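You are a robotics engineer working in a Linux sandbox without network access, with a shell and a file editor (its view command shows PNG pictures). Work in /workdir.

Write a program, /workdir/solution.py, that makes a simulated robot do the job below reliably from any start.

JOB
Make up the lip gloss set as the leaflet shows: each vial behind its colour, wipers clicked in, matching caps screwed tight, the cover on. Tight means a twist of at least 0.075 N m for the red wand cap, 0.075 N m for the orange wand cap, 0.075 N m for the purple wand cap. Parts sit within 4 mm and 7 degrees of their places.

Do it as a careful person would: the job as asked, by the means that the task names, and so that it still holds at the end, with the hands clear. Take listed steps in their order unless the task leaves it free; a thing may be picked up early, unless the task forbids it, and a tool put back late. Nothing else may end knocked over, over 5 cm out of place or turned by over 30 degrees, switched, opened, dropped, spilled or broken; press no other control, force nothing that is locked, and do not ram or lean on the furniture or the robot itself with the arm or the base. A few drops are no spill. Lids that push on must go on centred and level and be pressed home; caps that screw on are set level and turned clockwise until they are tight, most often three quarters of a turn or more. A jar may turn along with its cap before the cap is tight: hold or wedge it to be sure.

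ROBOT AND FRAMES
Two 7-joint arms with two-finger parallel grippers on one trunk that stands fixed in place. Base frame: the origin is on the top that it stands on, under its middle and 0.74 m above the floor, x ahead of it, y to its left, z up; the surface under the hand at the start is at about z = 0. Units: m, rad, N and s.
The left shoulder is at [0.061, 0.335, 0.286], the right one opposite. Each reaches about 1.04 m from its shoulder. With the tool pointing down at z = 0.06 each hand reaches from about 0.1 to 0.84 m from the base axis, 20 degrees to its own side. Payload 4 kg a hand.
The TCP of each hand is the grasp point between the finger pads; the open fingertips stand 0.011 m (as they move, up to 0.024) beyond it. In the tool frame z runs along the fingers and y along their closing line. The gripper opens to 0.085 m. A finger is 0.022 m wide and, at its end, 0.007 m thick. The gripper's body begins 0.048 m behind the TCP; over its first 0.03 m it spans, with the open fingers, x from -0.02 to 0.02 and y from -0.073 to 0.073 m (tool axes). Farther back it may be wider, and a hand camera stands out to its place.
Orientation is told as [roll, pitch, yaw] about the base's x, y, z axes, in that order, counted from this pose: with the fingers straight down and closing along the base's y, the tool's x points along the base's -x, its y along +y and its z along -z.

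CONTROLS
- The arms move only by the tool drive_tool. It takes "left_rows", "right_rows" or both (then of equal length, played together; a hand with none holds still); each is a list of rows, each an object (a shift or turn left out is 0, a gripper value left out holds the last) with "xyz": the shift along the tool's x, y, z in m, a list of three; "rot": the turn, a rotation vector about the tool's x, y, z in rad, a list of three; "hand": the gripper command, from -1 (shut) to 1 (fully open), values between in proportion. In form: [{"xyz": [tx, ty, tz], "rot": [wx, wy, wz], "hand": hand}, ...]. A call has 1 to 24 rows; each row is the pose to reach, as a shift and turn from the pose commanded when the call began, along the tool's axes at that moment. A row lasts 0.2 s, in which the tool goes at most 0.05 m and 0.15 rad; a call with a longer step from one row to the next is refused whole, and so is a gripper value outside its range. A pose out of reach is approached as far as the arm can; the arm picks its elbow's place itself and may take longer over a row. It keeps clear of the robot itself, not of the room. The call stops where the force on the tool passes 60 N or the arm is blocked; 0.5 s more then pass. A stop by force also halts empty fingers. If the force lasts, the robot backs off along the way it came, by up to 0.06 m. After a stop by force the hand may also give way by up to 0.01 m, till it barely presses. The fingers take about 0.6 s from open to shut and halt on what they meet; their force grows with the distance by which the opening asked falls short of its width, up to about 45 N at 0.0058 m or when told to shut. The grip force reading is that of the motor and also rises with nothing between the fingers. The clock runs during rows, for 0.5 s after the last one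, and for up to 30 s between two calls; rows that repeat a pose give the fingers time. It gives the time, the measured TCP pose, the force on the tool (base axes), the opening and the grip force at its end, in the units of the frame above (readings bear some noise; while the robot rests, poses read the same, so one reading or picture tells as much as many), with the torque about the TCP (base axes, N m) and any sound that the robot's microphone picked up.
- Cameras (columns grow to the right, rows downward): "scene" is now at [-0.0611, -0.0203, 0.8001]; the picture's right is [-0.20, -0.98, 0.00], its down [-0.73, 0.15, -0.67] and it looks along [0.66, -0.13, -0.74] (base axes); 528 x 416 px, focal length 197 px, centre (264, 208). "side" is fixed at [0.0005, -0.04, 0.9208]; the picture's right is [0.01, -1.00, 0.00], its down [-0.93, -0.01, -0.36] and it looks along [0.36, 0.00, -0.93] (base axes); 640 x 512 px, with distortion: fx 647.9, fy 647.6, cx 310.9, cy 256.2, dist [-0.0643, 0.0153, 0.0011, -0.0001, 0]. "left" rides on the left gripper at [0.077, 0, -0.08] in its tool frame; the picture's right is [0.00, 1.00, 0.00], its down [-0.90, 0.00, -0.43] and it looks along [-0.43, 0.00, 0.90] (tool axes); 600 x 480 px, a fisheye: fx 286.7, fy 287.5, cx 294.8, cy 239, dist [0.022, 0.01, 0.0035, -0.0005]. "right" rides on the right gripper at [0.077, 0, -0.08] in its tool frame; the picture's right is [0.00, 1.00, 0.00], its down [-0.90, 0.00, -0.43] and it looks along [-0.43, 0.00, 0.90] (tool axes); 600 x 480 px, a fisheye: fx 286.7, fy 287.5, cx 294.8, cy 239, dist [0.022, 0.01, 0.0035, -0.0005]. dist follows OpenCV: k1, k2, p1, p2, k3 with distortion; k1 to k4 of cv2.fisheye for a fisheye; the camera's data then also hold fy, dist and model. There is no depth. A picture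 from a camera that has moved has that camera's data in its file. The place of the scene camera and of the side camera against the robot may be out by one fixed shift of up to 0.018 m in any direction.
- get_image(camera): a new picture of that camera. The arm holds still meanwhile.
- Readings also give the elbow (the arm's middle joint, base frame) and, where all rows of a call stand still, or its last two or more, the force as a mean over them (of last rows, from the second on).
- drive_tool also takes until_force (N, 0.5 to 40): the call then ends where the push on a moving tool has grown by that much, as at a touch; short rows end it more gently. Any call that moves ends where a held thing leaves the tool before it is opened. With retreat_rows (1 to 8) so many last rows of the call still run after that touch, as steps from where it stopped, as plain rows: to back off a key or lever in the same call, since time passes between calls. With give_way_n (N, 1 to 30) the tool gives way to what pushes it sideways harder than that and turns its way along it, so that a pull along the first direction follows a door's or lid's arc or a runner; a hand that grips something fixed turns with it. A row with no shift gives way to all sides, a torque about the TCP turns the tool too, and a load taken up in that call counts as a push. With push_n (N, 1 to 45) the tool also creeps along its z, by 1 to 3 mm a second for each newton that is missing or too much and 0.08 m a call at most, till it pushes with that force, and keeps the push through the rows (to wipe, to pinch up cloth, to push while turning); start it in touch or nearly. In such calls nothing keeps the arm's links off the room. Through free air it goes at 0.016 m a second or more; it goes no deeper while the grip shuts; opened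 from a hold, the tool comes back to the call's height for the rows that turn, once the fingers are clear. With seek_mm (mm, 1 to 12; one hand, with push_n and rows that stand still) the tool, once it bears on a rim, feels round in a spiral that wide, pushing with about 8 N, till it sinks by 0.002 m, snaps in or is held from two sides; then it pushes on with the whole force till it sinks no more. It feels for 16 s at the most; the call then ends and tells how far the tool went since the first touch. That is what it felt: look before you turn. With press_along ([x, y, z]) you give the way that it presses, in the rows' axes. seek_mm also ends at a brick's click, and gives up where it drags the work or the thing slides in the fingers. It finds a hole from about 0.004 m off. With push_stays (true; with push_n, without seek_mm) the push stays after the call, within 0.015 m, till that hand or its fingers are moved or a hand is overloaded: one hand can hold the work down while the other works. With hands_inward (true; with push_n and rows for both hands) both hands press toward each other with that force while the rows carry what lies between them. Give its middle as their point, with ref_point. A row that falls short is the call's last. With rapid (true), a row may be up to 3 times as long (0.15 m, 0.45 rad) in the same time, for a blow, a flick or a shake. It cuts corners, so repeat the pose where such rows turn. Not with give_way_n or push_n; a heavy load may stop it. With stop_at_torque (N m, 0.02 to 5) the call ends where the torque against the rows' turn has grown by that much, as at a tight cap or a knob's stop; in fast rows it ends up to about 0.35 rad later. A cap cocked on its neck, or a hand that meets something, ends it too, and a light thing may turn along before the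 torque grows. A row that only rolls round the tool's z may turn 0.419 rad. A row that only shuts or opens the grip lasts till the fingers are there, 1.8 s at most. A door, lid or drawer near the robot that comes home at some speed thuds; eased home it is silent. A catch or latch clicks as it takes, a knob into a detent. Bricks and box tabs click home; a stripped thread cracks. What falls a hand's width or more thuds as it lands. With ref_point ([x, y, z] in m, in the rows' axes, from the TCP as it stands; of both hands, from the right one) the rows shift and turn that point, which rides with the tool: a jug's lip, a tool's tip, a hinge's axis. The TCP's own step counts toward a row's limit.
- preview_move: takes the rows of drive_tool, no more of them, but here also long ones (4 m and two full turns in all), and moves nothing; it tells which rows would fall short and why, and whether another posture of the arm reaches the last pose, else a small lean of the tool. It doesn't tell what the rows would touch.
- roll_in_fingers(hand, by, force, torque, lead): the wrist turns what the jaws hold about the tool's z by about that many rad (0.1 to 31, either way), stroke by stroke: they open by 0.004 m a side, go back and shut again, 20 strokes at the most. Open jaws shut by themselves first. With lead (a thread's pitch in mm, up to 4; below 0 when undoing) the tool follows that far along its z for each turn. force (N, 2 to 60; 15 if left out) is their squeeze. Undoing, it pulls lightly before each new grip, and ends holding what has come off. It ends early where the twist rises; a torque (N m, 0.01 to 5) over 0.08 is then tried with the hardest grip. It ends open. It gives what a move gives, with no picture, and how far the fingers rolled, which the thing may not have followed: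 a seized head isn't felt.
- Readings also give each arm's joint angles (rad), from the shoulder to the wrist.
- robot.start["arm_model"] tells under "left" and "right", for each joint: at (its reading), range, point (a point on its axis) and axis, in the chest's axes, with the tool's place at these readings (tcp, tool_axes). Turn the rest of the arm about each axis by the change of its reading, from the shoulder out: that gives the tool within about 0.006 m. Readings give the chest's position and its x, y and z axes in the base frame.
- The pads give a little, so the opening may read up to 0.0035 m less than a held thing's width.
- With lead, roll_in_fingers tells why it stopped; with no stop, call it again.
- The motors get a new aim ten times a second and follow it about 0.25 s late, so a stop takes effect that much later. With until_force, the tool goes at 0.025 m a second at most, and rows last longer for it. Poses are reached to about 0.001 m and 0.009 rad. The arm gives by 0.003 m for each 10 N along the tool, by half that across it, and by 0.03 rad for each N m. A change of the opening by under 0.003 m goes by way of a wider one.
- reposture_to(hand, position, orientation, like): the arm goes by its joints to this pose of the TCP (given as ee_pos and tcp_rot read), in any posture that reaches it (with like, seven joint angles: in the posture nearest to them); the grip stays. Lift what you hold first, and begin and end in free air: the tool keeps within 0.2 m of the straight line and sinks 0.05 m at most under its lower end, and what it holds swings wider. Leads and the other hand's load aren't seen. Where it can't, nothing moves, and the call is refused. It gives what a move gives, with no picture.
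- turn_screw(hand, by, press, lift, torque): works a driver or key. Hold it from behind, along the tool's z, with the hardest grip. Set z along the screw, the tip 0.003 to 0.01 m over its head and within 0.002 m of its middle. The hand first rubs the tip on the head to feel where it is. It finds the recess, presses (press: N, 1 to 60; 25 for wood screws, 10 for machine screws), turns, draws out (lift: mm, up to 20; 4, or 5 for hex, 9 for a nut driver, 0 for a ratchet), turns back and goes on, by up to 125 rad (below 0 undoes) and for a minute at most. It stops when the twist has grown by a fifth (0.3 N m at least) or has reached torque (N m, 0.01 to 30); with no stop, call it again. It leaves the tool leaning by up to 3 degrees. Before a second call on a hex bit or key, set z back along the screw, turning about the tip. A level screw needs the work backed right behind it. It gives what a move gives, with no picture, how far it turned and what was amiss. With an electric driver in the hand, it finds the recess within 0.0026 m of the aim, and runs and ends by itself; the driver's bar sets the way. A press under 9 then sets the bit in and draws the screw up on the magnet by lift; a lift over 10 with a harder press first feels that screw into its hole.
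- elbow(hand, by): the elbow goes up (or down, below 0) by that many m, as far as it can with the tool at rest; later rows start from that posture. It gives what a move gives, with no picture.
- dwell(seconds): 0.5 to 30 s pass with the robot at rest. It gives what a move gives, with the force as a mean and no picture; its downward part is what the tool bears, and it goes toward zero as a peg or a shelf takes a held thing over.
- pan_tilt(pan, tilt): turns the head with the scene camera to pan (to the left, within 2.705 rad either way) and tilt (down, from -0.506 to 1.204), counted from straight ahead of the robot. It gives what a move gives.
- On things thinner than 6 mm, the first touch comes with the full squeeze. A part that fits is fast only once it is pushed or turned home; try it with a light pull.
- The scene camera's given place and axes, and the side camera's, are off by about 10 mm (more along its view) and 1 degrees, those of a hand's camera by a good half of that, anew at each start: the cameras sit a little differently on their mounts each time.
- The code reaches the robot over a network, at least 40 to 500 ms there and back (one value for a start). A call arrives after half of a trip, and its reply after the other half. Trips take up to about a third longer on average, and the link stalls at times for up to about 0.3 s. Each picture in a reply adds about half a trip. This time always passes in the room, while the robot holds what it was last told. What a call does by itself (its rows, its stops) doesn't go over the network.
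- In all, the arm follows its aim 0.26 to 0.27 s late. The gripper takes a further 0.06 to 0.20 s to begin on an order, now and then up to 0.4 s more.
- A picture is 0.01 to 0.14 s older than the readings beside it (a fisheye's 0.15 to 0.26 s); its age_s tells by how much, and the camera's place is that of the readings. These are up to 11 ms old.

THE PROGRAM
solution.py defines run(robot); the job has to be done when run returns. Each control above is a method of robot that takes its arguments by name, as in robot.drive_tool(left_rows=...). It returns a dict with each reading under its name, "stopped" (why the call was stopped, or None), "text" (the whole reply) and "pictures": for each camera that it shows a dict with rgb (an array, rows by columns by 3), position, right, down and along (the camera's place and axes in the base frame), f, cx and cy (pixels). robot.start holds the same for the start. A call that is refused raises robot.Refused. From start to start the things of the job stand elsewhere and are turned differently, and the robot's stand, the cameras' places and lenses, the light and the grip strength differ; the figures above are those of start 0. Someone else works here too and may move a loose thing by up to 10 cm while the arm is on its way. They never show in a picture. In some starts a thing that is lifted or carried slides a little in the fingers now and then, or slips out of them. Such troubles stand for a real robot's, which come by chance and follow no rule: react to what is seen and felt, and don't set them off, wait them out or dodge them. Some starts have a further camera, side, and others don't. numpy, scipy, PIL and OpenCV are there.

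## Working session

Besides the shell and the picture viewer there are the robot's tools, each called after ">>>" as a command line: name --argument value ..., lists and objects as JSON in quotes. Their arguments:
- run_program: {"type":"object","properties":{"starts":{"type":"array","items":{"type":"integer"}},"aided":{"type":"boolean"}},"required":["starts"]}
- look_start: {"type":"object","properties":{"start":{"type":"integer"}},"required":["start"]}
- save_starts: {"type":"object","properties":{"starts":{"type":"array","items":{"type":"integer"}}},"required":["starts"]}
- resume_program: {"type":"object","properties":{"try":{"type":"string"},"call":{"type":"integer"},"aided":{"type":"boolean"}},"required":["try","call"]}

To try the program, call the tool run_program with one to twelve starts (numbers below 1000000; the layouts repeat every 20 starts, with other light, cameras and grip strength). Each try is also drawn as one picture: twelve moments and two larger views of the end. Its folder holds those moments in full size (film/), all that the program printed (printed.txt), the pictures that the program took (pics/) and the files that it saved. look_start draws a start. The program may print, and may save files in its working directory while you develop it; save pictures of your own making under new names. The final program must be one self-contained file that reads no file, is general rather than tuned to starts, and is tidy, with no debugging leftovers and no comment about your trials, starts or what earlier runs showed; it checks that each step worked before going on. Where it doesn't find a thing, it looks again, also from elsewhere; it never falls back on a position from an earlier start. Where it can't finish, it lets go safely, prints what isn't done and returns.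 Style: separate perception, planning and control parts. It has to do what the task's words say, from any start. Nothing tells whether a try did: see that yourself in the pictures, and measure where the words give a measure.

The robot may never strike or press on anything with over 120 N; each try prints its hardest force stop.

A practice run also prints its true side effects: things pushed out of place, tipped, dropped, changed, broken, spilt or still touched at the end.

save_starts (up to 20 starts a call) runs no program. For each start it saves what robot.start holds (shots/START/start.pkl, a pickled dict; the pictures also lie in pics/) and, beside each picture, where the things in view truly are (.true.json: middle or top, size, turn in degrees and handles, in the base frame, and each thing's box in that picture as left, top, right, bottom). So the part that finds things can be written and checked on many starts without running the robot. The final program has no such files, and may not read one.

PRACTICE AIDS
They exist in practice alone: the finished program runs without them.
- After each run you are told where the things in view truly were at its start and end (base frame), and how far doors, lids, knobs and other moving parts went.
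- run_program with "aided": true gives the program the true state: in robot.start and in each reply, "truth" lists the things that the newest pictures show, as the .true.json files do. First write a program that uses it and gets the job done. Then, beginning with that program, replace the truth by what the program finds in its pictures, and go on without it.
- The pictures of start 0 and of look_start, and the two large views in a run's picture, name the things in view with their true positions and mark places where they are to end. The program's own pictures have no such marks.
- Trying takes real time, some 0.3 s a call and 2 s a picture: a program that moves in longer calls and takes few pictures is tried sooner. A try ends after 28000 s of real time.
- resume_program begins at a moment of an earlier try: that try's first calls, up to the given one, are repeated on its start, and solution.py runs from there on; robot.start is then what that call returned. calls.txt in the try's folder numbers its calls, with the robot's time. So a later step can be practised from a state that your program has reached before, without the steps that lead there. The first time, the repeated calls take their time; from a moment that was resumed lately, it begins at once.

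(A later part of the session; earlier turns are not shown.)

View /workdir/view/a.png

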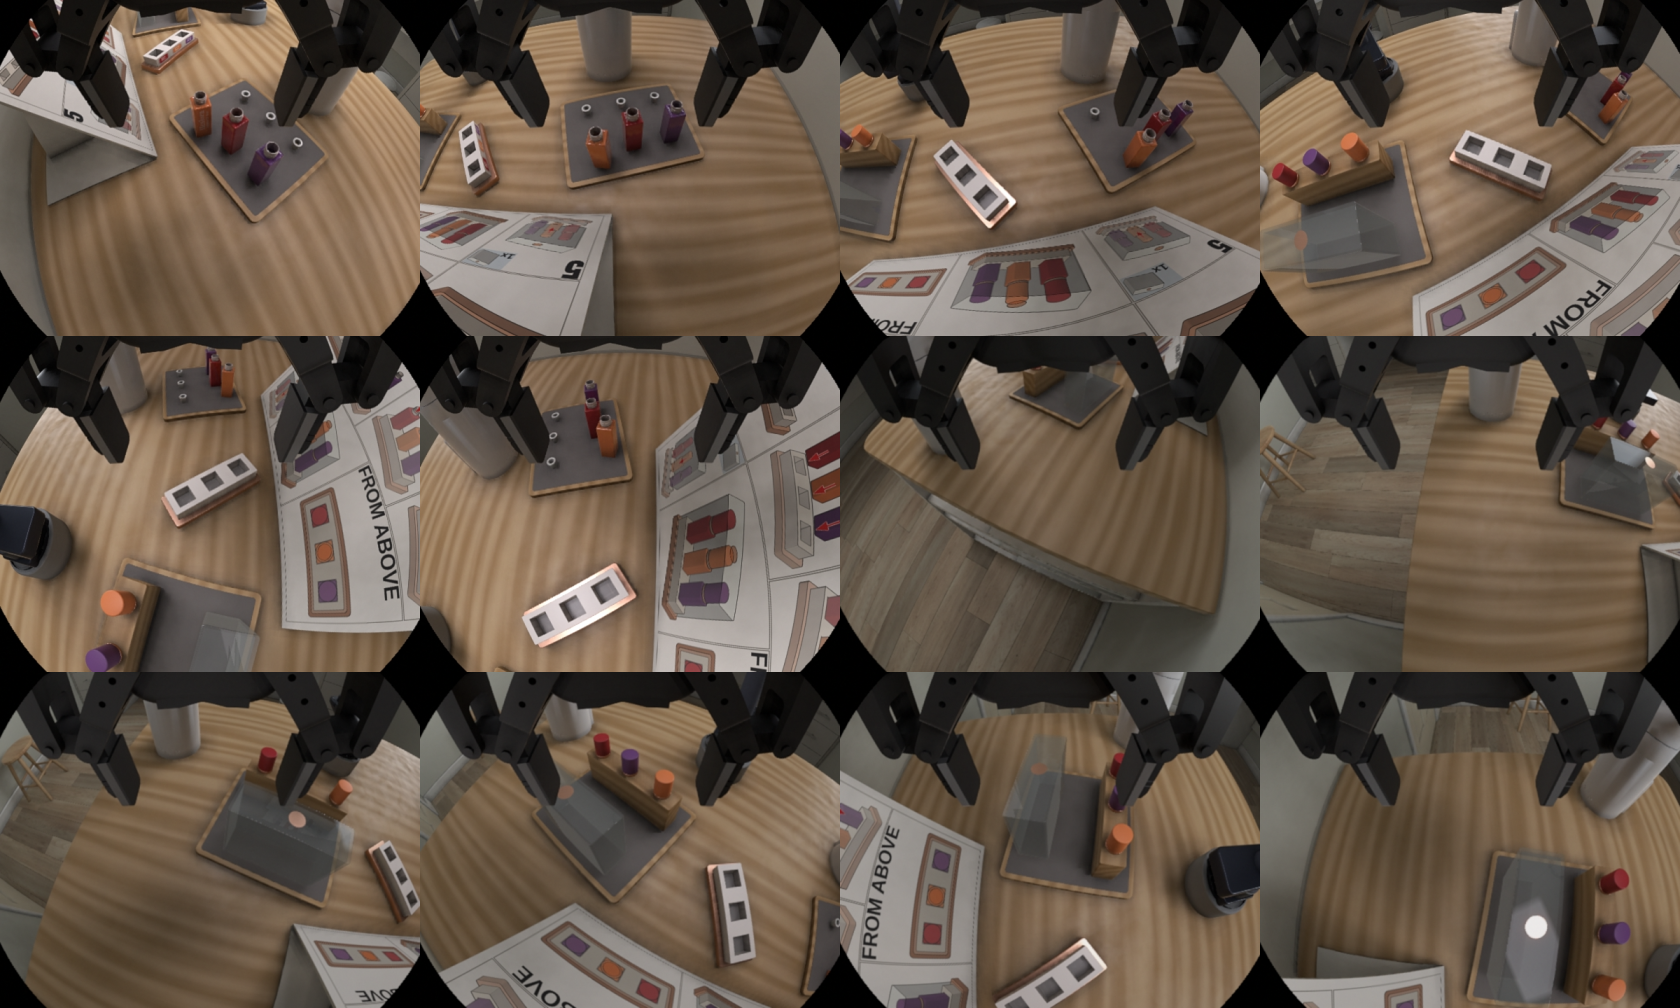

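```bash
cd /workdir/dev; wc -l p?_*.py; cat p0_head.py p1_see.py
```

```text
  238 p0_head.py
  318 p1_see.py
  298 p2_find.py
  126 p3_scene.py
  407 p4_plan.py
  208 p5_ctrl.py
  378 p6_job.py
 1973 total
"""Make up the lip gloss set: vials into the stand, wipers clicked in, caps screwed tight, cover on.

Perception fits the parts' outlines to pictures of the hand cameras, whose mounts are calibrated
on the stand.  Planning chooses the hand, the grasp and the path.  Control drives the arms.
The job ties them together and checks each step by sight and by touch.

Poses are 4 x 4 matrices in the base frame; units are m, rad and N.
"""
import copy
import itertools
from contextlib import contextmanager, suppress
from dataclasses import dataclass
from functools import cached_property, partial

import cv2
import numpy as np
from scipy.ndimage import gaussian_filter1d
from scipy.spatial.transform import Rotation

# ======================================================================================
# Dimensions
# ======================================================================================

COLOURS = ("red", "orange", "purple")
SIDES = ("left", "right")

BOARD_TOP = 0.009
BOARD_RIM = 0.007
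VIAL_FELT_HALF = (0.093, 0.073)
WAND_FELT_HALF = (0.093, 0.083)
PEGS = ((-0.055, 0.038), (0.0, 0.038), (0.055, 0.038))
PEG_RADIUS = 0.002
PEG_TOP = 0.017
RACK_CORNERS = ((-0.078, -0.060, 0.0), (0.078, -0.030, 0.064))

LEAFLET_HALF = 0.21
LEAFLET_HEIGHT = 0.305
LEAFLET_LEAN = np.radians(30)
LEAFLET_DEPTH = 0.193

STAND_HALF = (0.062, 0.018)
STAND_TOP = 0.030
PLINTH_HALF = (0.069, 0.025)
PLINTH_TOP = 0.012
SOCKET_HALF = 0.0115
SOCKET_FLOOR = 0.013
SOCKETS = (-0.042, 0.0, 0.042)
LABEL_LEVEL = 0.020

VIAL_HALF = 0.0109
VIAL_SHOULDER = 0.060
VIAL_HEIGHT = 0.070
NECK_RADIUS = 0.0074
NECK_BORE = 0.0058

WIPER_RADIUS = 0.0072
WIPER_BORE = 0.0045
WIPER_BODY = 0.0056
WIPER_FOOT = 0.0037
WIPER_TAPER = 0.0071
WIPER_FLANGE = 0.0122
WIPER_HEIGHT = 0.015
WIPER_SEAT = 0.058

CAP_RADIUS = 0.0109
CAP_HEIGHT = 0.0306
CAP_BAND = 0.004
CAP_RESTING = 0.0656
CAP_SEAT = 0.0604
THREAD_PITCH = 0.003
WAND_RADIUS = 0.0019
WAND_LENGTH = 0.050

COVER_HALF = (0.065, 0.021)
COVER_HEIGHT = 0.098
BADGE_RADIUS = 0.009

FULL_OPENING = 0.085
CAMERA_PLACE = (0.077, 0.0, -0.080)
CAMERA_PITCH = np.radians(25.5)

# ======================================================================================
# Geometry
# ======================================================================================

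UP = np.array([0.0, 0.0, 1.0])
TOOL_DOWN = np.diag([-1.0, 1.0, -1.0, 1.0])


def frame(position=(0, 0, 0), rotation=np.eye(3)):
    pose = np.eye(4)
    pose[:3, :3], pose[:3, 3] = rotation, position
    return pose


def shift(x=0.0, y=0.0, z=0.0):
    return frame((x, y, z))


def turn(x=0.0, y=0.0, z=0.0):
    """The turn by a rotation vector."""
    return frame(rotation=Rotation.from_rotvec([x, y, z]).as_matrix())


def inverse(pose):
    return frame(-pose[:3, :3].T @ pose[:3, 3], pose[:3, :3].T)


def apply(pose, points):
    return np.asarray(points, float) @ pose[:3, :3].T + pose[:3, 3]


def rotation_vector(pose):
    return Rotation.from_matrix(pose[:3, :3]).as_rotvec()


def nudged(pose, step):
    """The pose after a shift and a turn (six numbers) along its own axes."""
    return pose @ shift(*step[:3]) @ turn(*step[3:])


def raised(pose, height):
    return shift(z=height) @ pose


def heading(pose):
    return np.arctan2(pose[1, 0], pose[0, 0])


def tilt(pose):
    return np.arccos(np.clip(pose[2, 2], -1, 1))


def on_table(pose):
    return shift(*pose[:2, 3]) @ turn(z=heading(pose))


def length(vectors):
    return np.linalg.norm(vectors, axis=-1)


def unit(vectors):
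    return vectors / (length(vectors)[..., None] + 1e-12)


def ramp(values, low, high):
    return np.clip((values - low) / (high - low), 0, 1)


def tool_pose(position, yaw=0.0, lean=0.0, roll=0.0):
    """A tool pose counted from straight down; a positive lean brings the camera on top."""
    return frame(position, Rotation.from_euler("xyz", [roll, lean, yaw]).as_matrix()) @ TOOL_DOWN


def tool_angles(pose):
    """Yaw, lean and roll of a tool pose."""
    return Rotation.from_matrix((pose @ TOOL_DOWN)[:3, :3]).as_euler("xyz")[::-1]


def fingertip_reach(opening):
    """How far the fingertips stand beyond the TCP; they swing forward as the gripper shuts."""
    return 0.024 - 0.057 + np.sqrt(0.057 ** 2 - (opening / 2 - 0.006) ** 2)


@dataclass
class Box:
    """A box between two corners that are given in its own frame."""
    pose: np.ndarray
    low: tuple
    high: tuple

    def moved(self, pose):
        return Box(pose @ self.pose, self.low, self.high)

    def grown(self, margin):
        return Box(self.pose, np.subtract(self.low, margin), np.add(self.high, margin))

    def corners(self):
        return apply(self.pose, list(itertools.product(*zip(self.low, self.high))))

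    def distance(self, points):
        """Distance of each point from the box, below zero inside it."""
        local = apply(inverse(self.pose), points)
        beyond = np.maximum(np.subtract(self.low, local), local - self.high)
        return length(np.maximum(beyond, 0)) + np.minimum(beyond.max(-1), 0)

    def hides(self, eye, points):
        """For each point, whether the box lies between it and the eye."""
        to_local = inverse(self.pose)
        start = apply(to_local, eye)
        way = apply(to_local, points) - start + 1e-12
        first, second = (self.low - start) / way, (self.high - start) / way
        enter, leave = np.minimum(first, second).max(-1), np.maximum(first, second).min(-1)
        return (enter < leave) & (enter < 1) & (leave > 0)


def block(half_x, half_y, bottom, top):
    return Box(np.eye(4), (-half_x, -half_y, bottom), (half_x, half_y, top))


def circle(radius, z, count=28):
    angles = np.linspace(0, 2 * np.pi, count, endpoint=False)
    return np.c_[radius * np.cos(angles), radius * np.sin(angles), np.full(count, z)]


def rectangle(half_x, half_y, z, x=0.0):
    return np.array([(x + i * half_x, j * half_y, z) for i, j in ((1, 1), (-1, 1), (-1, -1), (1, -1))])


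def cylinder(radius, bottom, top):
    return np.r_[circle(radius, bottom), circle(radius, top)]


def bevelled(box, bevel):
    """The corners of a box whose edges are cut back."""
    insets = bevel * (1 - np.eye(3))
    return np.concatenate([Box(box.pose, box.low + inset, box.high - inset).corners() for inset in insets])


def lattice(*axes):
    return np.array(list(itertools.product(*axes)), float)


def spins(count):
    """Evenly spaced turns about the z axis."""
    return [turn(z=2 * np.pi * k / count) for k in range(count)]


def finger_boxes(opening):
    """The fingers and the gripper's palm, in the tool frame."""
    gap, tip = opening / 2, fingertip_reach(opening)
    finger = [((-0.011, gap, tip - 0.038), (0.011, gap + 0.008, tip)),
              ((-0.011, gap + 0.008, tip - 0.038), (0.011, gap + 0.016, tip - 0.018)),
              ((-0.019, gap + 0.002, -0.048), (0.019, gap + 0.036, tip - 0.036))]
    boxes = [Box(spin, *corners) for spin in spins(2) for corners in finger]
    return boxes + [block(0.02, 0.073, -0.078, -0.048)]


# ======================================================================================
# Perception: cameras and pictures
# ======================================================================================

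TABLE_COLOUR = np.array([139.0, 120.0, 92.5])
HUES = {"red": (-17, 20), "orange": (-53, -24), "purple": (32, 80)}
CUES = {"light": (0.1, 0.5, 0.4),     # brightness, with white well above wood and copper
        "grey": (-1.33, 0.0, 2.0),    # zero on wood in any light, above it on paper and felt
        "tint": (1.18, -2.0, 0.82)}   # zero on wood and on greys, above it on the gloss colours


class HandCamera:
    """A fisheye on a gripper.  Its mount and its colour balance are learnt during the run."""

    def __init__(self, picture):
        self.focal = np.array([picture["f"], picture["fy"]])
        self.centre = np.array([picture["cx"], picture["cy"]])
        self.size = picture["rgb"].shape[:2]
        self.warp = np.r_[np.asarray(picture["dist"])[::-1], 1.0]
        self.mount = shift(*CAMERA_PLACE) @ turn(y=-CAMERA_PITCH) @ turn(z=np.pi / 2)
        self.gain = None

    def balance(self, rgb):
        """Set the gains from the table's wood, which fills most of a picture from above."""
        pixels = cv2.blur(rgb[:len(rgb) * 5 // 8], (5, 5)).reshape(-1, 3) + 1.0
        red, blue = np.log(pixels[:, [0, 2]] / pixels[:, [1]]).T
        lit = pixels[:, 1] > 30
        warmth = red - blue
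        wood = lit & (abs(warmth - np.percentile(warmth[lit], 65)) < 0.15)
        level = np.median(pixels[wood, 1]) * np.exp([np.median(red[wood]), 0, np.median(blue[wood])])
        self.gain = (TABLE_COLOUR / level).astype(np.float32)

    def pixels(self, points):
        radius = length(points[..., :2]) + 1e-12
        angle = np.arctan2(radius, points[..., 2])
        scale = angle * np.polyval(self.warp, angle ** 2) / radius
        return self.centre + self.focal * points[..., :2] * scale[..., None]

    def rays(self, pixels):
        flat = (np.asarray(pixels, float) - self.centre) / self.focal
        angle = radius = length(flat)
        for _ in range(6):
            angle = radius / np.polyval(self.warp, angle ** 2)
        return np.concatenate([unit(flat) * np.sin(angle)[..., None], np.cos(angle)[..., None]], -1)


def sample(image, pixels):
    """Bilinear samples of an image at an array of pixel places."""
    grid = np.asarray(pixels, np.float32)
    rows = grid.reshape(len(grid), -1, 2)
    values = cv2.remap(image, rows, None, cv2.INTER_LINEAR, borderMode=cv2.BORDER_REPLICATE)
    return values.reshape(grid.shape[:-1] + image.shape[2:])


class Viewpoint:
    """A hand camera at a tool pose, with the hand and its load in front of it."""

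    def __init__(self, camera, tool, opening, load=()):
        self.camera, self.tool, self.opening = camera, tool, opening
        self.hand = [box.grown(0.0005).moved(tool) for box in finger_boxes(opening)]
        self.load = [box.moved(tool) for box in load]

    @property
    def pose(self):
        return self.tool @ self.camera.mount

    @property
    def eye(self):
        return self.pose[:3, 3]

    def project(self, points):
        return self.camera.pixels(apply(inverse(self.pose), points))

    def rays(self, pixels):
        return self.camera.rays(pixels) @ self.pose[:3, :3].T

    def shows(self, points, screens=()):
        """For each point, whether it is in the picture and behind neither the hand nor a screen."""
        pixels = self.project(points)
        rows, columns = self.camera.size
        seen = ((pixels > 4) & (pixels < (columns - 5, 0.88 * rows))).all(-1)
        seen &= length((pixels - self.camera.centre) / self.camera.focal) < 1.1
        for box in (*self.hand, *self.load, *screens):
            seen &= ~box.hides(self.eye, points)
        return seen


class View(Viewpoint):
    """A picture with the viewpoint that it was taken from."""

    def __init__(self, camera, rgb, tool, opening, load=()):
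        super().__init__(camera, tool, opening, load)
        if camera.gain is None:
            camera.balance(rgb)
        self.rgb = rgb.astype(np.float32) * camera.gain
        self.images = {cue: self.rgb @ np.float32(weights) for cue, weights in CUES.items()}
        self.images.update(dict.fromkeys(COLOURS, self.images["tint"]), any=self.rgb)

    def unloaded(self):
        """The same view, in which the hand's load counts as hiding nothing."""
        view = copy.copy(self)
        view.load = []
        return view

    @cached_property
    def paint(self):
        """For white and for each gloss colour, how much each pixel looks like it (0 to 1)."""
        smooth = cv2.GaussianBlur(self.rgb, (0, 0), 0.7)
        logs = np.log(smooth + 3)
        red, blue = logs[..., 0] - logs[..., 1], logs[..., 2] - logs[..., 1]
        hue = np.degrees(np.arctan2(blue, red))
        vivid = ramp(red + 0.48 * blue, 0.08, 0.17) * ramp(logs.max(-1), np.log(28), np.log(40))
        paint = {colour: vivid * ramp(hue, low - 4, low) * ramp(hue, high + 4, high)
                 for colour, (low, high) in HUES.items()}
        around = cv2.medianBlur(np.uint8(np.minimum(smooth[..., 2], 255)), 51)
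        pale = (1 - vivid) * ramp(red - blue, 0.25, 0.15)
        paint["white"] = pale * ramp(smooth[..., 2] / (around + 10.0), 1.1, 1.3)
        return {name: np.float32(share) for name, share in paint.items()}

    @cached_property
    def haze(self):
        """The paints, blurred so that thin fringes fade and near misses still count."""
        return {name: cv2.GaussianBlur(share, (0, 0), 2.0) for name, share in self.paint.items()}


# ======================================================================================
# Perception: outlines and their fit to pictures
# ======================================================================================

@dataclass
class Stroke:
    """Directed edges in a thing's frame.  The cue names the image that is stronger on their
    left as seen; "any" stands for a change of colour of either sign."""
    starts: np.ndarray
    ends: np.ndarray
    cue: str

    def spread(self, counts):
        """So many points on each edge, with their directions."""
        counts = np.clip(counts, 1, 40).astype(int)
        edge = np.repeat(np.arange(len(counts)), counts)
        share = np.concatenate([np.arange(1, count + 1) / (count + 1) for count in counts])
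        ways = (self.ends - self.starts)[edge]
        return self.starts[edge] + share[:, None] * ways, ways

    def surrounds(self, eye, points):
        """For each point, whether the eye sees it inside this convex loop."""
        return ((points - eye) @ np.cross(self.ends - eye, self.starts - eye).T > 0).all(1)


def loop(corners, cue):
    return Stroke(corners, np.roll(corners, -1, 0), cue)


def silhouette(corners, eye, cue):
    """The outline of a convex body as seen from the eye."""
    along = unit(corners.mean(0) - eye)
    across = unit(np.cross(along, np.eye(3)[np.argmin(abs(along))]))
    rays = corners - eye
    flat = np.c_[rays @ across, rays @ np.cross(across, along)] / (rays @ along)[:, None]
    return loop(corners[cv2.convexHull(np.float32(1000 * flat), returnPoints=False).ravel()], cue)


@dataclass
class Shape:
    """What a thing looks like: strokes on its top, and the joint silhouette of convex bodies,
    each given as its corners and its cue."""
    middle: tuple
    marks: tuple = ()
    bodies: tuple = ()

    def outline(self, eye, spacing=0.0105):
        """Points at an angular spacing, their directions and the cue, for each stroke in sight."""
        rims = [silhouette(corners, eye, cue) for corners, cue in self.bodies]
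        marks = self.marks if unit(eye - self.middle)[2] > 0.4 else ()
        for k, stroke in enumerate((*rims, *marks)):
            angles = length(unit(stroke.ends - eye) - unit(stroke.starts - eye))
            points, ways = stroke.spread(angles / spacing - 1)
            free = np.ones(len(points), bool)
            for rim in rims:
                if k < len(rims) and rim is not stroke:
                    free &= ~rim.surrounds(eye, points)
            yield points[free], ways[free], stroke.cue


@dataclass
class Edges:
    """Points of an outline (in the thing's frame) and the picture's edges matched to them."""
    view: View
    points: np.ndarray
    pixels: np.ndarray
    normals: np.ndarray
    found: np.ndarray

    def misses(self, pose):
        """How many pixels each point lies outside its edge."""
        return ((self.view.project(apply(pose, self.points)) - self.pixels) * self.normals).sum(1)

    def slopes(self, pose, pivot):
        """How the misses change as the points shift and turn along the axes of a pivot pose."""
        points = apply(pose, self.points)
        moved = self.view.project(points[:, None] + 1e-5 * pivot[:3, :3].T)
        along = ((moved - self.view.project(points)[:, None]) * self.normals[:, None]).sum(-1) / 1e-5
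        return np.c_[along, np.cross(apply(inverse(pivot), points), along)]


def nearest_edges(view, pixels, normals, cue, reach):
    """Along each normal, the offset of the likeliest edge within reach, and whether there is one."""
    per_pixel, margin = 4, 10
    offsets = np.arange(-int(reach * per_pixel) - margin, int(reach * per_pixel) + margin + 1) / per_pixel
    lines = pixels[:, None] + offsets[:, None] * normals[:, None]
    aside = np.c_[normals[:, 1], -normals[:, 0]][:, None]
    profiles = sum(sample(view.images[cue], lines + k * aside) for k in (-1, 0, 1)) / 3
    fall = -gaussian_filter1d(profiles, 0.65 * per_pixel, axis=1, order=1) * per_pixel
    if cue == "any":
        fall = length(fall)
    peaks = (fall >= np.roll(fall, 1, 1)) & (fall > np.roll(fall, -1, 1)) & (abs(offsets) <= reach)
    peaks &= fall > {"light": 4.0, "any": 2.5}.get(cue, 2.0)
    if cue in COLOURS:
        paint = sample(view.paint[cue], lines)
        peaks &= np.roll(paint, 6, 1) - np.roll(paint, -margin, 1) > 0.3
    merit = peaks * np.sqrt(abs(fall)) * np.exp(-0.5 * (offsets / reach) ** 2)
    rows, best = np.arange(len(pixels)), merit.argmax(1)
    before, at, after = (fall[rows, best + k] for k in (-1, 0, 1))
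    between = np.clip(0.5 * (before - after) / np.minimum(before - 2 * at + after, -1e-6), -1, 1)
    return offsets[best] + between / per_pixel, merit[rows, best] > 0


def match_edges(view, shape, pose, reach, screens=()):
    columns = [[np.zeros((0, 3))], [np.zeros((0, 2))], [np.zeros((0, 2))], [np.zeros(0, bool)]]
    for points, ways, cue in shape.outline(apply(inverse(pose), view.eye)):
        seen = view.shows(apply(pose, points), screens)
        if seen.any():
            points, ways = points[seen], ways[seen]
            pixels = view.project(apply(pose, points))
            tangents = unit(view.project(apply(pose, points + 1e-3 * ways)) - pixels)
            normals = np.c_[-tangents[:, 1], tangents[:, 0]]
            offsets, found = nearest_edges(view, pixels, normals, cue, reach)
            for column, values in zip(columns, (points, pixels + offsets[:, None] * normals, normals, found)):
                column.append(values)
    return Edges(view, *map(np.concatenate, columns))


@dataclass
class Fit:
    """A fitted pose with the edges that each view offered."""
    pose: np.ndarray
    edges: list

    @cached_property
    def hits(self):
        """For each view, which of its outline points lie on an edge."""
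        limits = [max(1.2, 0.0005 * e.view.camera.focal[0] / length(e.view.eye - self.pose[:3, 3]))
                  for e in self.edges]
        return [e.found & (abs(e.misses(self.pose)) < limit) for e, limit in zip(self.edges, limits)]

    @property
    def support(self):
        """The share of the visible outline that lies on edges."""
        hits = np.concatenate(self.hits)
        return hits.sum() / max(len(hits), 16)

    @property
    def witnesses(self):
        """How many views bear the pose out."""
        return sum(hits.sum() >= max(8, 0.4 * len(hits)) for hits in self.hits)


def freedom(across=0.02, height=1e-5, tip=1e-5, spin=0.3):
    """How far a fit may shift and turn a thing, as standard deviations along level axes."""
    return np.array([across, across, height, tip, tip, spin])


def robust_step(slopes, misses, scale, gone, allowed):
    """One Gauss-Newton step that discounts stray edges and holds to a prior."""
    weights = 1 / (1 + (misses / scale) ** 2)
    prior = 1 / allowed ** 2
    normal = slopes.T @ (weights[:, None] * slopes) + np.diag(prior)
    return -np.linalg.solve(normal, slopes.T @ (weights * misses) + prior * gone)


def fit_shape(shape, guess, views, allowed, screens=(), reach=8.0, axes=np.eye(3)):
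    """Move a shape from a guess until its outline lies on the views' edges.
    It may shift and turn about its middle, along the given axes, as far as allowed."""
    pivot = frame(apply(guess, shape.middle), axes)
    held, gone = inverse(pivot) @ guess, np.zeros(6)
    reaches = [r for r in (24, 16, 12, 8, 8, 5, 3, 2, 2) if r <= reach]
    for span in reaches:
        edges = [match_edges(view, shape, pivot @ held, span, screens) for view in views]
        for _ in range(3):
            misses = np.concatenate([e.misses(pivot @ held)[e.found] for e in edges])
            slopes = np.concatenate([e.slopes(pivot @ held, pivot)[e.found] for e in edges])
            step = robust_step(slopes, misses, max(0.4, span / 4), gone, allowed)
            pivot, gone = nudged(pivot, step), gone + step
    return Fit(pivot @ held, edges)


def calibrate_mount(camera, shape, fits):
    """Refine a camera's mount from fits of the resting stand in single views from several poses.
    Returns the stand's pose, or None, with the mount unchanged, if the views disagree."""
    stand, first_mount = on_table(fits[-1].pose), camera.mount
    flips = [turn(z=np.pi * (np.cos(heading(fit.pose) - heading(stand)) < 0)) for fit in fits]
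    edges = [match_edges(fit.edges[0].view, shape, fit.pose @ flip, 2) for fit, flip in zip(fits, flips)]
    allowed, gone = np.r_[freedom(0.1, spin=1.0), [0.02] * 6], np.zeros(12)
    for scale in (30, 10, 3, 1, 0.7, 0.5, 0.5, 0.5):
        misses = np.concatenate([e.misses(stand)[e.found] for e in edges])
        slopes = np.concatenate([np.c_[e.slopes(stand, stand), -e.slopes(stand, e.view.pose)][e.found]
                                 for e in edges])
        step = robust_step(slopes, misses, scale, gone, allowed)
        stand, camera.mount, gone = nudged(stand, step[:6]), nudged(camera.mount, step[6:]), gone + step
        if scale <= 1:
            edges = [match_edges(e.view, shape, stand, 3) for e in edges]
    if min(hits.sum() / max(len(hits), 1) for hits in Fit(stand, edges).hits) < 0.5:
        camera.mount = first_mount
        return None
    return stand
```

```bash
cd /workdir/dev; cat p2_find.py
```

```text
# ======================================================================================
# Perception: the things and how to find them
# ======================================================================================

@dataclass
class Model:
    """One sort of thing.  Things with patches (each a paint and points that show it) are found by
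    their blobs, at any of their tilts; the others by the marks on their top, at one of their levels."""
    kind: str
    standing: Shape
    boxes: list
    symmetry: int
    allowed: np.ndarray
    bare: Shape = None
    patches: tuple = ()
    tilts: tuple = ()
    levels: tuple = (0.0,)
    headings: tuple = tuple(np.radians(np.arange(0, 180, 4)))
    least_support: float = 0.5

    @property
    def sure_support(self):
        return 0.5 + self.least_support / 2

    @property
    def landmarks(self):
        """Points around its top and at its middle that a good view of the thing shows."""
        box = self.boxes[0]
        return np.r_[rectangle(*box.high), [self.standing.middle]]

    def shape(self, pose):
        """Upright, a thing's lower parts are hidden or in shadow; otherwise it shows in full."""
        return self.bare if self.bare and tilt(pose) > 0.3 else self.standing

    def above_table(self, pose):
        return all(box.moved(pose).corners()[:, 2].min() > -0.015 for box in self.boxes)


def vial_model(colour):
    boxes = [block(VIAL_HALF, VIAL_HALF, 0, VIAL_SHOULDER), block(NECK_RADIUS, NECK_RADIUS, 0, VIAL_HEIGHT)]
    middle = (0, 0, VIAL_SHOULDER / 2)
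    bodies = ((bevelled(boxes[0], 0.0011), colour), (cylinder(NECK_RADIUS, VIAL_SHOULDER, VIAL_HEIGHT), "any"))
    bore = loop(circle(NECK_BORE, VIAL_HEIGHT, 20)[::-1], "light")
    patches = ((colour, lattice((-0.008, 0.008), (-0.008, 0.008), (0.004, 0.02, 0.04, 0.054))),
               ("white", circle(0.007, VIAL_HEIGHT - 0.002, 8)))
    return Model("vial", Shape(middle, (bore,), bodies), boxes, 4, freedom(height=0.01, tip=0.02),
                 Shape(middle, (), bodies), patches, (0, 30, 60, 90, 180))


def wiper_model():
    bore = loop(circle(WIPER_BORE, WIPER_HEIGHT, 20)[::-1], "light")
    middle = (0, 0, WIPER_FLANGE)
    ring = Shape(middle, (loop(circle(WIPER_RADIUS, WIPER_HEIGHT), "light"), bore))
    body = np.r_[circle(WIPER_FOOT, 0), cylinder(WIPER_BODY, WIPER_TAPER, WIPER_FLANGE)]
    bare = Shape(middle, (bore,), ((cylinder(WIPER_RADIUS, WIPER_FLANGE, WIPER_HEIGHT), "any"), (body, "any")))
    return Model("wiper", ring, [block(WIPER_RADIUS, WIPER_RADIUS, 0, WIPER_HEIGHT)], 12,
                 freedom(height=0.01, tip=0.03, spin=1e-5), bare, (("white", circle(WIPER_BODY, 0.014, 8)),),
                 (0, 40, 79, 180), least_support=0.6)


def cap_model(colour):
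    middle = (0, 0, CAP_HEIGHT / 2)
    bodies = ((cylinder(CAP_RADIUS, CAP_BAND, CAP_HEIGHT), colour), (cylinder(CAP_RADIUS, 0, CAP_BAND), "any"),
              (cylinder(WAND_RADIUS, -WAND_LENGTH, 0)[::2], "any"))
    boxes = [block(CAP_RADIUS, CAP_RADIUS, 0, CAP_HEIGHT), block(WAND_RADIUS, WAND_RADIUS, -WAND_LENGTH, 0)]
    patches = ((colour, cylinder(0.008, 0.007, 0.028)[::4]), ("white", lattice([0], [0], np.arange(-0.046, 0, 0.006))))
    return Model("cap", Shape(middle, (), bodies[:2]), boxes, 12, freedom(height=0.01, tip=0.01, spin=1e-5),
                 Shape(middle, (), bodies), patches, (0, 30, 55, 78, 90, 105, 130))


def cover_model():
    top = rectangle(*COVER_HALF, COVER_HEIGHT)
    shape = Shape((0, 0, COVER_HEIGHT), (loop(top, "any"), loop(circle(BADGE_RADIUS, COVER_HEIGHT), "any")),
                  ((np.r_[rectangle(*COVER_HALF, 0), top], "any"),))
    return Model("cover", shape, [block(*COVER_HALF, 0, COVER_HEIGHT)], 2, freedom(height=0.01, tip=0.02), shape,
                 levels=(0.001, BOARD_TOP + 0.001), least_support=0.4)


def stand_model():
    sockets = [loop(rectangle(SOCKET_HALF, SOCKET_HALF, STAND_TOP, x)[::-1], "light") for x in SOCKETS]
    plinth = loop(rectangle(*PLINTH_HALF, PLINTH_TOP), "any")
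    shape = Shape((0, 0, STAND_TOP), (loop(rectangle(*STAND_HALF, STAND_TOP), "grey"), *sockets, plinth))
    boxes = [block(*STAND_HALF, 0, STAND_TOP), block(*PLINTH_HALF, 0, PLINTH_TOP)]
    return Model("stand", shape, boxes, 2, freedom(), shape, least_support=0.6)


def board_model(felt_half, *fittings):
    shape = Shape((0, 0, BOARD_TOP), (loop(rectangle(*felt_half, BOARD_TOP), "grey"),))
    boxes = [block(*np.add(felt_half, BOARD_RIM), 0, BOARD_TOP), *fittings]
    return Model("board", shape, boxes, 2, freedom(), least_support=0.35)


def leaflet_model():
    """The leaflet's frame lies in the middle of its foot, with x pointing away from its reader."""
    lean = turn(y=LEAFLET_LEAN)
    edge = apply(lean, [(0, y * LEAFLET_HALF, z * LEAFLET_HEIGHT / 3) for y, z in ((1, 1), (1, 0), (-1, 0), (-1, 1))])
    boxes = [Box(lean, (0, -LEAFLET_HALF, 0), (0.02, LEAFLET_HALF, LEAFLET_HEIGHT)),
             Box(np.eye(4), (0.07, -LEAFLET_HALF, 0), (LEAFLET_DEPTH, LEAFLET_HALF, 0.11))]
    return Model("leaflet", Shape((0, 0, 0), (Stroke(edge[:-1], edge[1:], "grey"),)), boxes, 1, freedom(),
                 headings=tuple(np.radians(np.arange(-15, 16))), least_support=0.2)


def refine(model, guess, views, screens=(), reach=8.0):
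    """Fit a thing at rest, from a guess at its pose."""
    allowed = model.allowed if tilt(guess) < 0.3 else freedom(height=0.01, tip=0.2)
    fit = fit_shape(model.shape(guess), guess, views, allowed, screens, reach)
    if model.shape(fit.pose) is not model.shape(guess):
        fit = fit_shape(model.shape(fit.pose), fit.pose, views, allowed, screens, 3)
    if 1e-3 < tilt(fit.pose) < 1.5 * model.allowed[3]:
        middle = model.standing.middle
        upright = shift(*apply(fit.pose, middle) - middle) @ turn(z=heading(fit.pose))
        fit = fit_shape(model.standing, upright, views, model.allowed * (1, 1, 1, 1e-4, 1e-4, 1), screens, 2)
    return fit


def refine_held(model, guess, view):
    """Fit a thing between the fingers, where it may have slid or swivelled."""
    axes = turn(z=np.arctan2(-view.tool[0, 1], view.tool[1, 1]))[:3, :3]
    slid = np.array([0.0001, 0.0001, 0.005, 0.002, 0.002, 0.002])
    swivelled = np.array([0.002, 0.0001, 0.005, 0.002, 0.1, 0.002])
    close, loose = (max((fit_shape(model.bare, raised(guess, -slide), [view], allowed, (), reach, axes)
                         for slide in (0, -0.004, 0.004, 0.008)), key=lambda fit: fit.support)
                    for allowed, reach in ((slid, 8), (swivelled, 16)))
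    return loose if loose.support > close.support + 0.2 else close


def paint_share(views, paint, points, screens=()):
    """How much of those points (along the last axis) that the views show has the paint."""
    seen = np.array([view.shows(points, screens) for view in views])
    shares = np.array([sample(view.haze[paint], view.project(points)) for view in views])
    return (shares * seen).sum((0, -1)) / np.maximum(seen.sum((0, -1)), 1)


def believable(model, fit):
    views = [edges.view for edges in fit.edges]
    painted = all(paint_share(views, paint, apply(fit.pose, points)) > 0.3 for paint, points in model.patches[:1])
    borne_out = fit.support >= model.least_support and fit.witnesses >= min(2, len(views))
    return painted and borne_out and model.above_table(fit.pose)


def blob_rays(view, paint):
    """Rays to the middles of those blobs of a paint that have the size of a part."""
    _, _, stats, middles = cv2.connectedComponentsWithStats(np.uint8(view.haze[paint] > 0.4))
    widths, areas = stats[:, 2:4].max(1), stats[:, 4]
    return view.rays(middles[(areas > 25) & (widths < (50 if paint == "white" else 200))])


def blob_places(views, paint, screens):
    """Points over the table where the rays to blobs meet, those that most views agree on first."""
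    points = []
    for (a, a_rays), (b, b_rays) in itertools.combinations([(v, blob_rays(v, paint)) for v in views], 2):
        for first, second in itertools.product(a_rays, b_rays):
            normal = np.cross(first, second)
            if length(normal) > 0.12:
                s, t, miss = np.linalg.solve(np.c_[first, -second, unit(normal)], b.eye - a.eye)
                if abs(miss) < 0.009 and 0.06 < min(s, t) and max(s, t) < 0.45:
                    points.append(a.eye + s * first + miss / 2 * unit(normal))
    points = np.reshape(points, (-1, 3))
    points = points[(points[:, 2] > -0.012) & (points[:, 2] < 0.13)]
    for box in screens:
        points = points[box.distance(points) > 0]
    places = []
    while len(points):
        near = length(points[:, None] - points) < 0.009
        members = near[near.sum(1).argmax()]
        places.append(np.median(points[members], 0))
        points = points[~members]
    return places


def attitudes(model, degrees):
    """The ways in which a thing may be turned at a given tilt."""
    if degrees % 180:
        headings = spins(8 if len(model.patches) == 1 else 48)
    else:
        headings = spins(16)[:4 if model.symmetry == 4 else 1]
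    return [spin @ turn(y=np.radians(degrees)) for spin in headings]


def blob_guesses(model, views, screens):
    """Batches of likely poses of a painted thing: first upright ones, then fallen ones."""
    places = blob_places(views, model.patches[0][0], screens)[:6]
    for tilts, place in itertools.product((model.tilts[:1], model.tilts[1:]), places):
        poses = [shift(*place) @ attitude @ shift(*np.negative(model.standing.middle))
                 for degrees in tilts for attitude in attitudes(model, degrees)]
        poses = list(filter(model.above_table, poses))
        if poses and len(model.patches) > 1:
            close = nearest_views(views, place, screens)
            main, other = (paint_share(close, paint, np.array([apply(pose, points) for pose in poses]), screens)
                           for paint, points in model.patches)
            poses = [poses[k] for k in np.argsort(-main - other / 2)[:4] if main[k] > 0.3]
        yield poses


MAP_CELL = 0.002
MAP_GRID = np.stack(np.meshgrid(np.arange(-0.05, 0.72, MAP_CELL), np.arange(-0.62, 0.74, MAP_CELL), [0.0],
                                indexing="ij"), -1)[:, :, 0]
DIRECTIONS = np.arange(16) * np.pi / 8


def edge_maps(views, cue, height):
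    """For each direction, a map of how well the views agree on such an edge at a given height."""
    totals = np.zeros((len(DIRECTIONS), *MAP_GRID.shape[:2]), np.float32)
    counts = np.zeros(MAP_GRID.shape[:2], np.float32)
    for view in views:
        middle = (view.eye[:2] - MAP_GRID[0, 0, :2]) / MAP_CELL
        radius = 1.2 * (view.eye[2] - height) / MAP_CELL
        window = tuple(slice(max(0, int(m - radius)), int(m + radius)) for m in middle)
        points = MAP_GRID[window] + (0, 0, height)
        seen = view.shows(points)
        smooth = cv2.GaussianBlur(view.images["grey" if cue == "any" else cue], (0, 0), 1.0)
        fall = -np.stack(np.gradient(sample(smooth, view.project(points))), -1)
        strength, angle = ramp(length(fall), 2, 7) * seen, np.arctan2(fall[..., 1], fall[..., 0])
        for total, direction in zip(totals, DIRECTIONS):
            agreement = np.cos(angle - np.float32(direction))
            edges = strength * ramp(abs(agreement) if cue == "any" else agreement, 0.85, 0.95)
            total[window] += seen * cv2.dilate(np.float32(edges), np.ones((3, 3)))
        counts[window] += seen
    return (totals + 0.02) / (counts + 0.1)


def mark_guesses(model, views, near=None):
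    """Likely poses of an upright thing: where the marks on its top best match the views' edges."""
    top, marks = model.standing.middle[2], model.standing.marks
    points, ways = map(np.concatenate, zip(*(m.spread(length(m.ends - m.starts) / 0.007) for m in marks)))
    points, ways = points[points[:, 2] == top], ways[points[:, 2] == top]
    rows, columns = MAP_GRID.shape[:2]
    border = int(length(points[:, :2]).max() / MAP_CELL) + 2
    wanted = np.float32(1 if near is None else length(MAP_GRID[..., :2] - near[:2]) < 0.13)
    found = []
    for level in model.levels:
        maps = np.pad(edge_maps(views, marks[0].cue, level + top), ((0,), (border,), (border,)))
        for angle in model.headings:
            cells = np.round(apply(turn(z=angle), points)[:, :2] / MAP_CELL).astype(int) + border
            normals = np.round((np.arctan2(-ways[:, 0], ways[:, 1]) + angle) / DIRECTIONS[1]).astype(int)
            score = np.zeros((rows, columns), np.float32)
            for (row, column), normal in zip(cells, normals % len(DIRECTIONS)):
                score += maps[normal, row:row + rows, column:column + columns]
            score = cv2.blur(score, (3, 3)) * wanted
            place = MAP_GRID[np.unravel_index(score.argmax(), score.shape)]
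            found.append((score.max(), shift(*place[:2], level) @ turn(z=angle)))
    guesses = []
    for _, pose in sorted(found, key=lambda item: -item[0]):
        if all(length(pose[:3, 3] - other[:3, 3]) > 0.008 for other in guesses):
            guesses.append(pose)
    return guesses[:3]


def nearest_views(views, point, screens=(), count=4):
    """The views that show a point best."""
    def cost(view):
        return length(view.eye - point) + 1.0 * ~view.shows([point])[0] + 0.2 * ~view.shows([point], screens)[0]
    return sorted(views, key=cost)[:count]


def search(model, views, screens=(), expected=None, near=None):
    """The best fit of a thing, or None.  A fit elsewhere has to be clearly better than one at the expected pose."""
    def batches():
        if expected is not None:
            yield [expected], 0.12
        for guesses in blob_guesses(model, views, screens) if model.patches else [mark_guesses(model, views, near)]:
            yield guesses, 0.0

    best, merit = None, 0.0
    for guesses, bonus in batches():
        for guess in guesses:
            fit = refine(model, guess, nearest_views(views, apply(guess, model.standing.middle), screens), screens)
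            if believable(model, fit) and fit.support + bonus > merit:
                best, merit = fit, fit.support + bonus
        if best and best.support > model.sure_support:
            break
    return best


def sight_stand(model, view, near=None):
    """Fit the stand in one view of a camera whose mount is still in doubt."""
    allowed = freedom(height=0.01, tip=0.02)
    return max((fit_shape(model.standing, guess, [view], allowed) for guess in mark_guesses(model, [view], near)),
               key=lambda fit: fit.support)


def read_labels(stand, views, screens=()):
    """How clearly labels show on a stand's front face, and their colours from left to right.
    They are compared with the white between them, which lies in the same light."""
    places = sorted((*SOCKETS, SOCKETS[0] / 2, SOCKETS[2] / 2))
    points = apply(stand, [lattice(x + np.linspace(-0.005, 0.005, 5), [-STAND_HALF[1]], [LABEL_LEVEL])
                           for x in places])
    facing = [view for view in views
              if unit(apply(inverse(stand), view.eye))[1] < -0.22 and view.shows(points, screens).all()]
    if not facing:
        return 0.0, None
    logs = np.log(np.median([sample(view.rgb, view.project(points)).mean(1) for view in facing], 0) + 3)
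    labels = logs[::2] - logs[1::2].mean(0)
    red, blue = (labels[:, [0, 2]] - labels[:, [1]]).T
    by_hue = sorted(COLOURS, key=HUES.get)
    return np.median(red + 0.48 * blue), [by_hue[rank] for rank in np.arctan2(blue, red).argsort().argsort()]
```

```bash
cd /workdir/dev; cat p3_scene.py
```

```text
# ======================================================================================
# Perception: what is known of the scene
# ======================================================================================

NEAREST_LEAFLET = shift(0.33, -0.04)


@dataclass(eq=False)
class Thing:
    """A thing with its pose, which is None while it is lost or held, and the views that showed it."""
    name: str
    model: Model
    pose: np.ndarray = None
    views: tuple = ()
    last_place: tuple = (0.3, 0.0, 0.0)
    last_axis: tuple = (1.0, 0.0, 0.0)

    @property
    def middle(self):
        return apply(self.pose, self.model.standing.middle)

    @property
    def boxes(self):
        return [box.moved(self.pose) for box in self.model.boxes]

    def turn_round(self):
        """Swap the front and the back, which its outline does not tell apart."""
        self.pose = self.pose @ turn(z=np.pi)
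        self.last_axis = self.pose[:3, 0]


def room_boxes(leaflet):
    """The robot's fixed parts, the shelf over the leaflet, and the walls behind it and to its left."""
    x, y = leaflet[:2, 3]
    shoulders = [block(0.055, 0.055, 0, 0.34).moved(shift(0.061, side * 0.335)) for side in (1, -1)]
    corners = [((-0.2, -0.045, 0), (0.05, 0.045, 0.9)), ((x - 0.02, -1, 0.64), (1, 1, 1)),
               ((x + 0.22, -1, 0), (1, 1, 1)), ((-1, y + 0.60, 0), (1, 1, 1))]
    return shoulders + [Box(np.eye(4), low, high) for low, high in corners]


class Scene:
    """The things of the job, kept up to date from views."""

    def __init__(self):
        pegs = [block(PEG_RADIUS, PEG_RADIUS, 0, PEG_TOP).moved(shift(*peg)) for peg in PEGS]
        self.leaflet = Thing("leaflet", leaflet_model(), NEAREST_LEAFLET)
        self.stand = Thing("stand", stand_model())
        self.vials = {colour: Thing(f"{colour} vial", vial_model(colour)) for colour in COLOURS}
        self.wipers = {colour: Thing("wiper", wiper_model()) for colour in COLOURS}
        self.caps = {colour: Thing(f"{colour} cap", cap_model(colour)) for colour in COLOURS}
        self.cover = Thing("cover", cover_model())
        self.vial_board = Thing("vial board", board_model(VIAL_FELT_HALF, *pegs))
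        self.wand_board = Thing("wand board", board_model(WAND_FELT_HALF, Box(np.eye(4), *RACK_CORNERS)))
        self.parts = [*self.vials.values(), *self.caps.values(), *self.wipers.values(), self.cover]
        self.seated = {}

    def known(self):
        things = (self.leaflet, self.stand, *self.parts, self.vial_board, self.wand_board)
        return [thing for thing in things if thing.pose is not None]

    def screens(self, thing):
        """Boxes that may hide a thing; the leaflet's are wide enough to blot out its pictures."""
        return [box.grown(0.012 if other is self.leaflet else 0.0005)
                for other in self.known() if other not in (thing, self.cover)
                for box in other.boxes if box.high[2] > BOARD_TOP]

    def put(self, thing, pose, views=()):
        """Note a thing's pose; what is seated in the stand moves with it."""
        if thing.model.symmetry == 2 and thing.last_axis @ pose[:3, 0] < 0:
            pose = pose @ turn(z=np.pi)
        thing.pose, thing.views = on_table(pose) if thing is self.stand else pose, tuple(views)
        thing.last_place, thing.last_axis = thing.middle, pose[:3, 0]
        if thing is self.stand:
            for part, seat in self.seated.items():
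                part.pose = thing.pose @ seat

    def seat(self, thing):
        self.seated[thing] = inverse(self.stand.pose) @ thing.pose

    def lose(self, thing):
        self.seated.pop(thing, None)
        thing.pose = None

    def locate(self, thing, views, near=None, sure=False):
        """Find a thing in views and note its pose.  Returns whether it was found."""
        fit = search(thing.model, views, self.screens(thing), thing.pose, near)
        if fit is None or (sure and fit.support < thing.model.sure_support):
            return False
        self.put(thing, fit.pose, [edges.view for edges in fit.edges])
        return True

    def locate_all(self, views):
        self.locate(self.leaflet, views)
        for part in self.parts:
            self.locate(part, views)
        for board, parts in ((self.vial_board, self.vials), (self.wand_board, self.caps)):
            near = np.median([part.last_place for part in parts.values()], 0)
            if self.locate(board, views, near) and apply(inverse(board.pose), near)[1] > 0:
                board.turn_round()

    def missing(self, thing, views):
        """Whether views that show a thing's place fail to show the thing there."""
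        shape, screens = thing.model.shape(thing.pose), self.screens(thing)
        fit = fit_shape(shape, thing.pose, views, freedom(0.0003, 0.0003, spin=0.003), screens, 2)
        return len(np.concatenate(fit.hits)) >= 16 and fit.support < thing.model.least_support

    def track(self, thing, views):
        """Find a thing again in close views, and follow the things around it that have been moved.
        Returns whether it was found."""
        for other in self.known():
            distance = length((other.middle - thing.middle)[:2])
            if other is self.stand and other is not thing and distance < 0.06:
                self.locate(other, views)
            elif other is not thing and other not in self.seated and distance < 0.17 and self.missing(other, views):
                self.locate(other, views, other.middle, sure=True)
        self.seated.pop(thing, None)
        return self.locate(thing, views)

    def confirm(self, thing, view):
        """Whether a new view still shows a thing in its place; if so it joins the fit of its pose."""
        if self.missing(thing, [view]):
            return False
        self.put(thing, refine(thing.model, thing.pose, [*thing.views, view], self.screens(thing), 3).pose, thing.views)
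        return True
```

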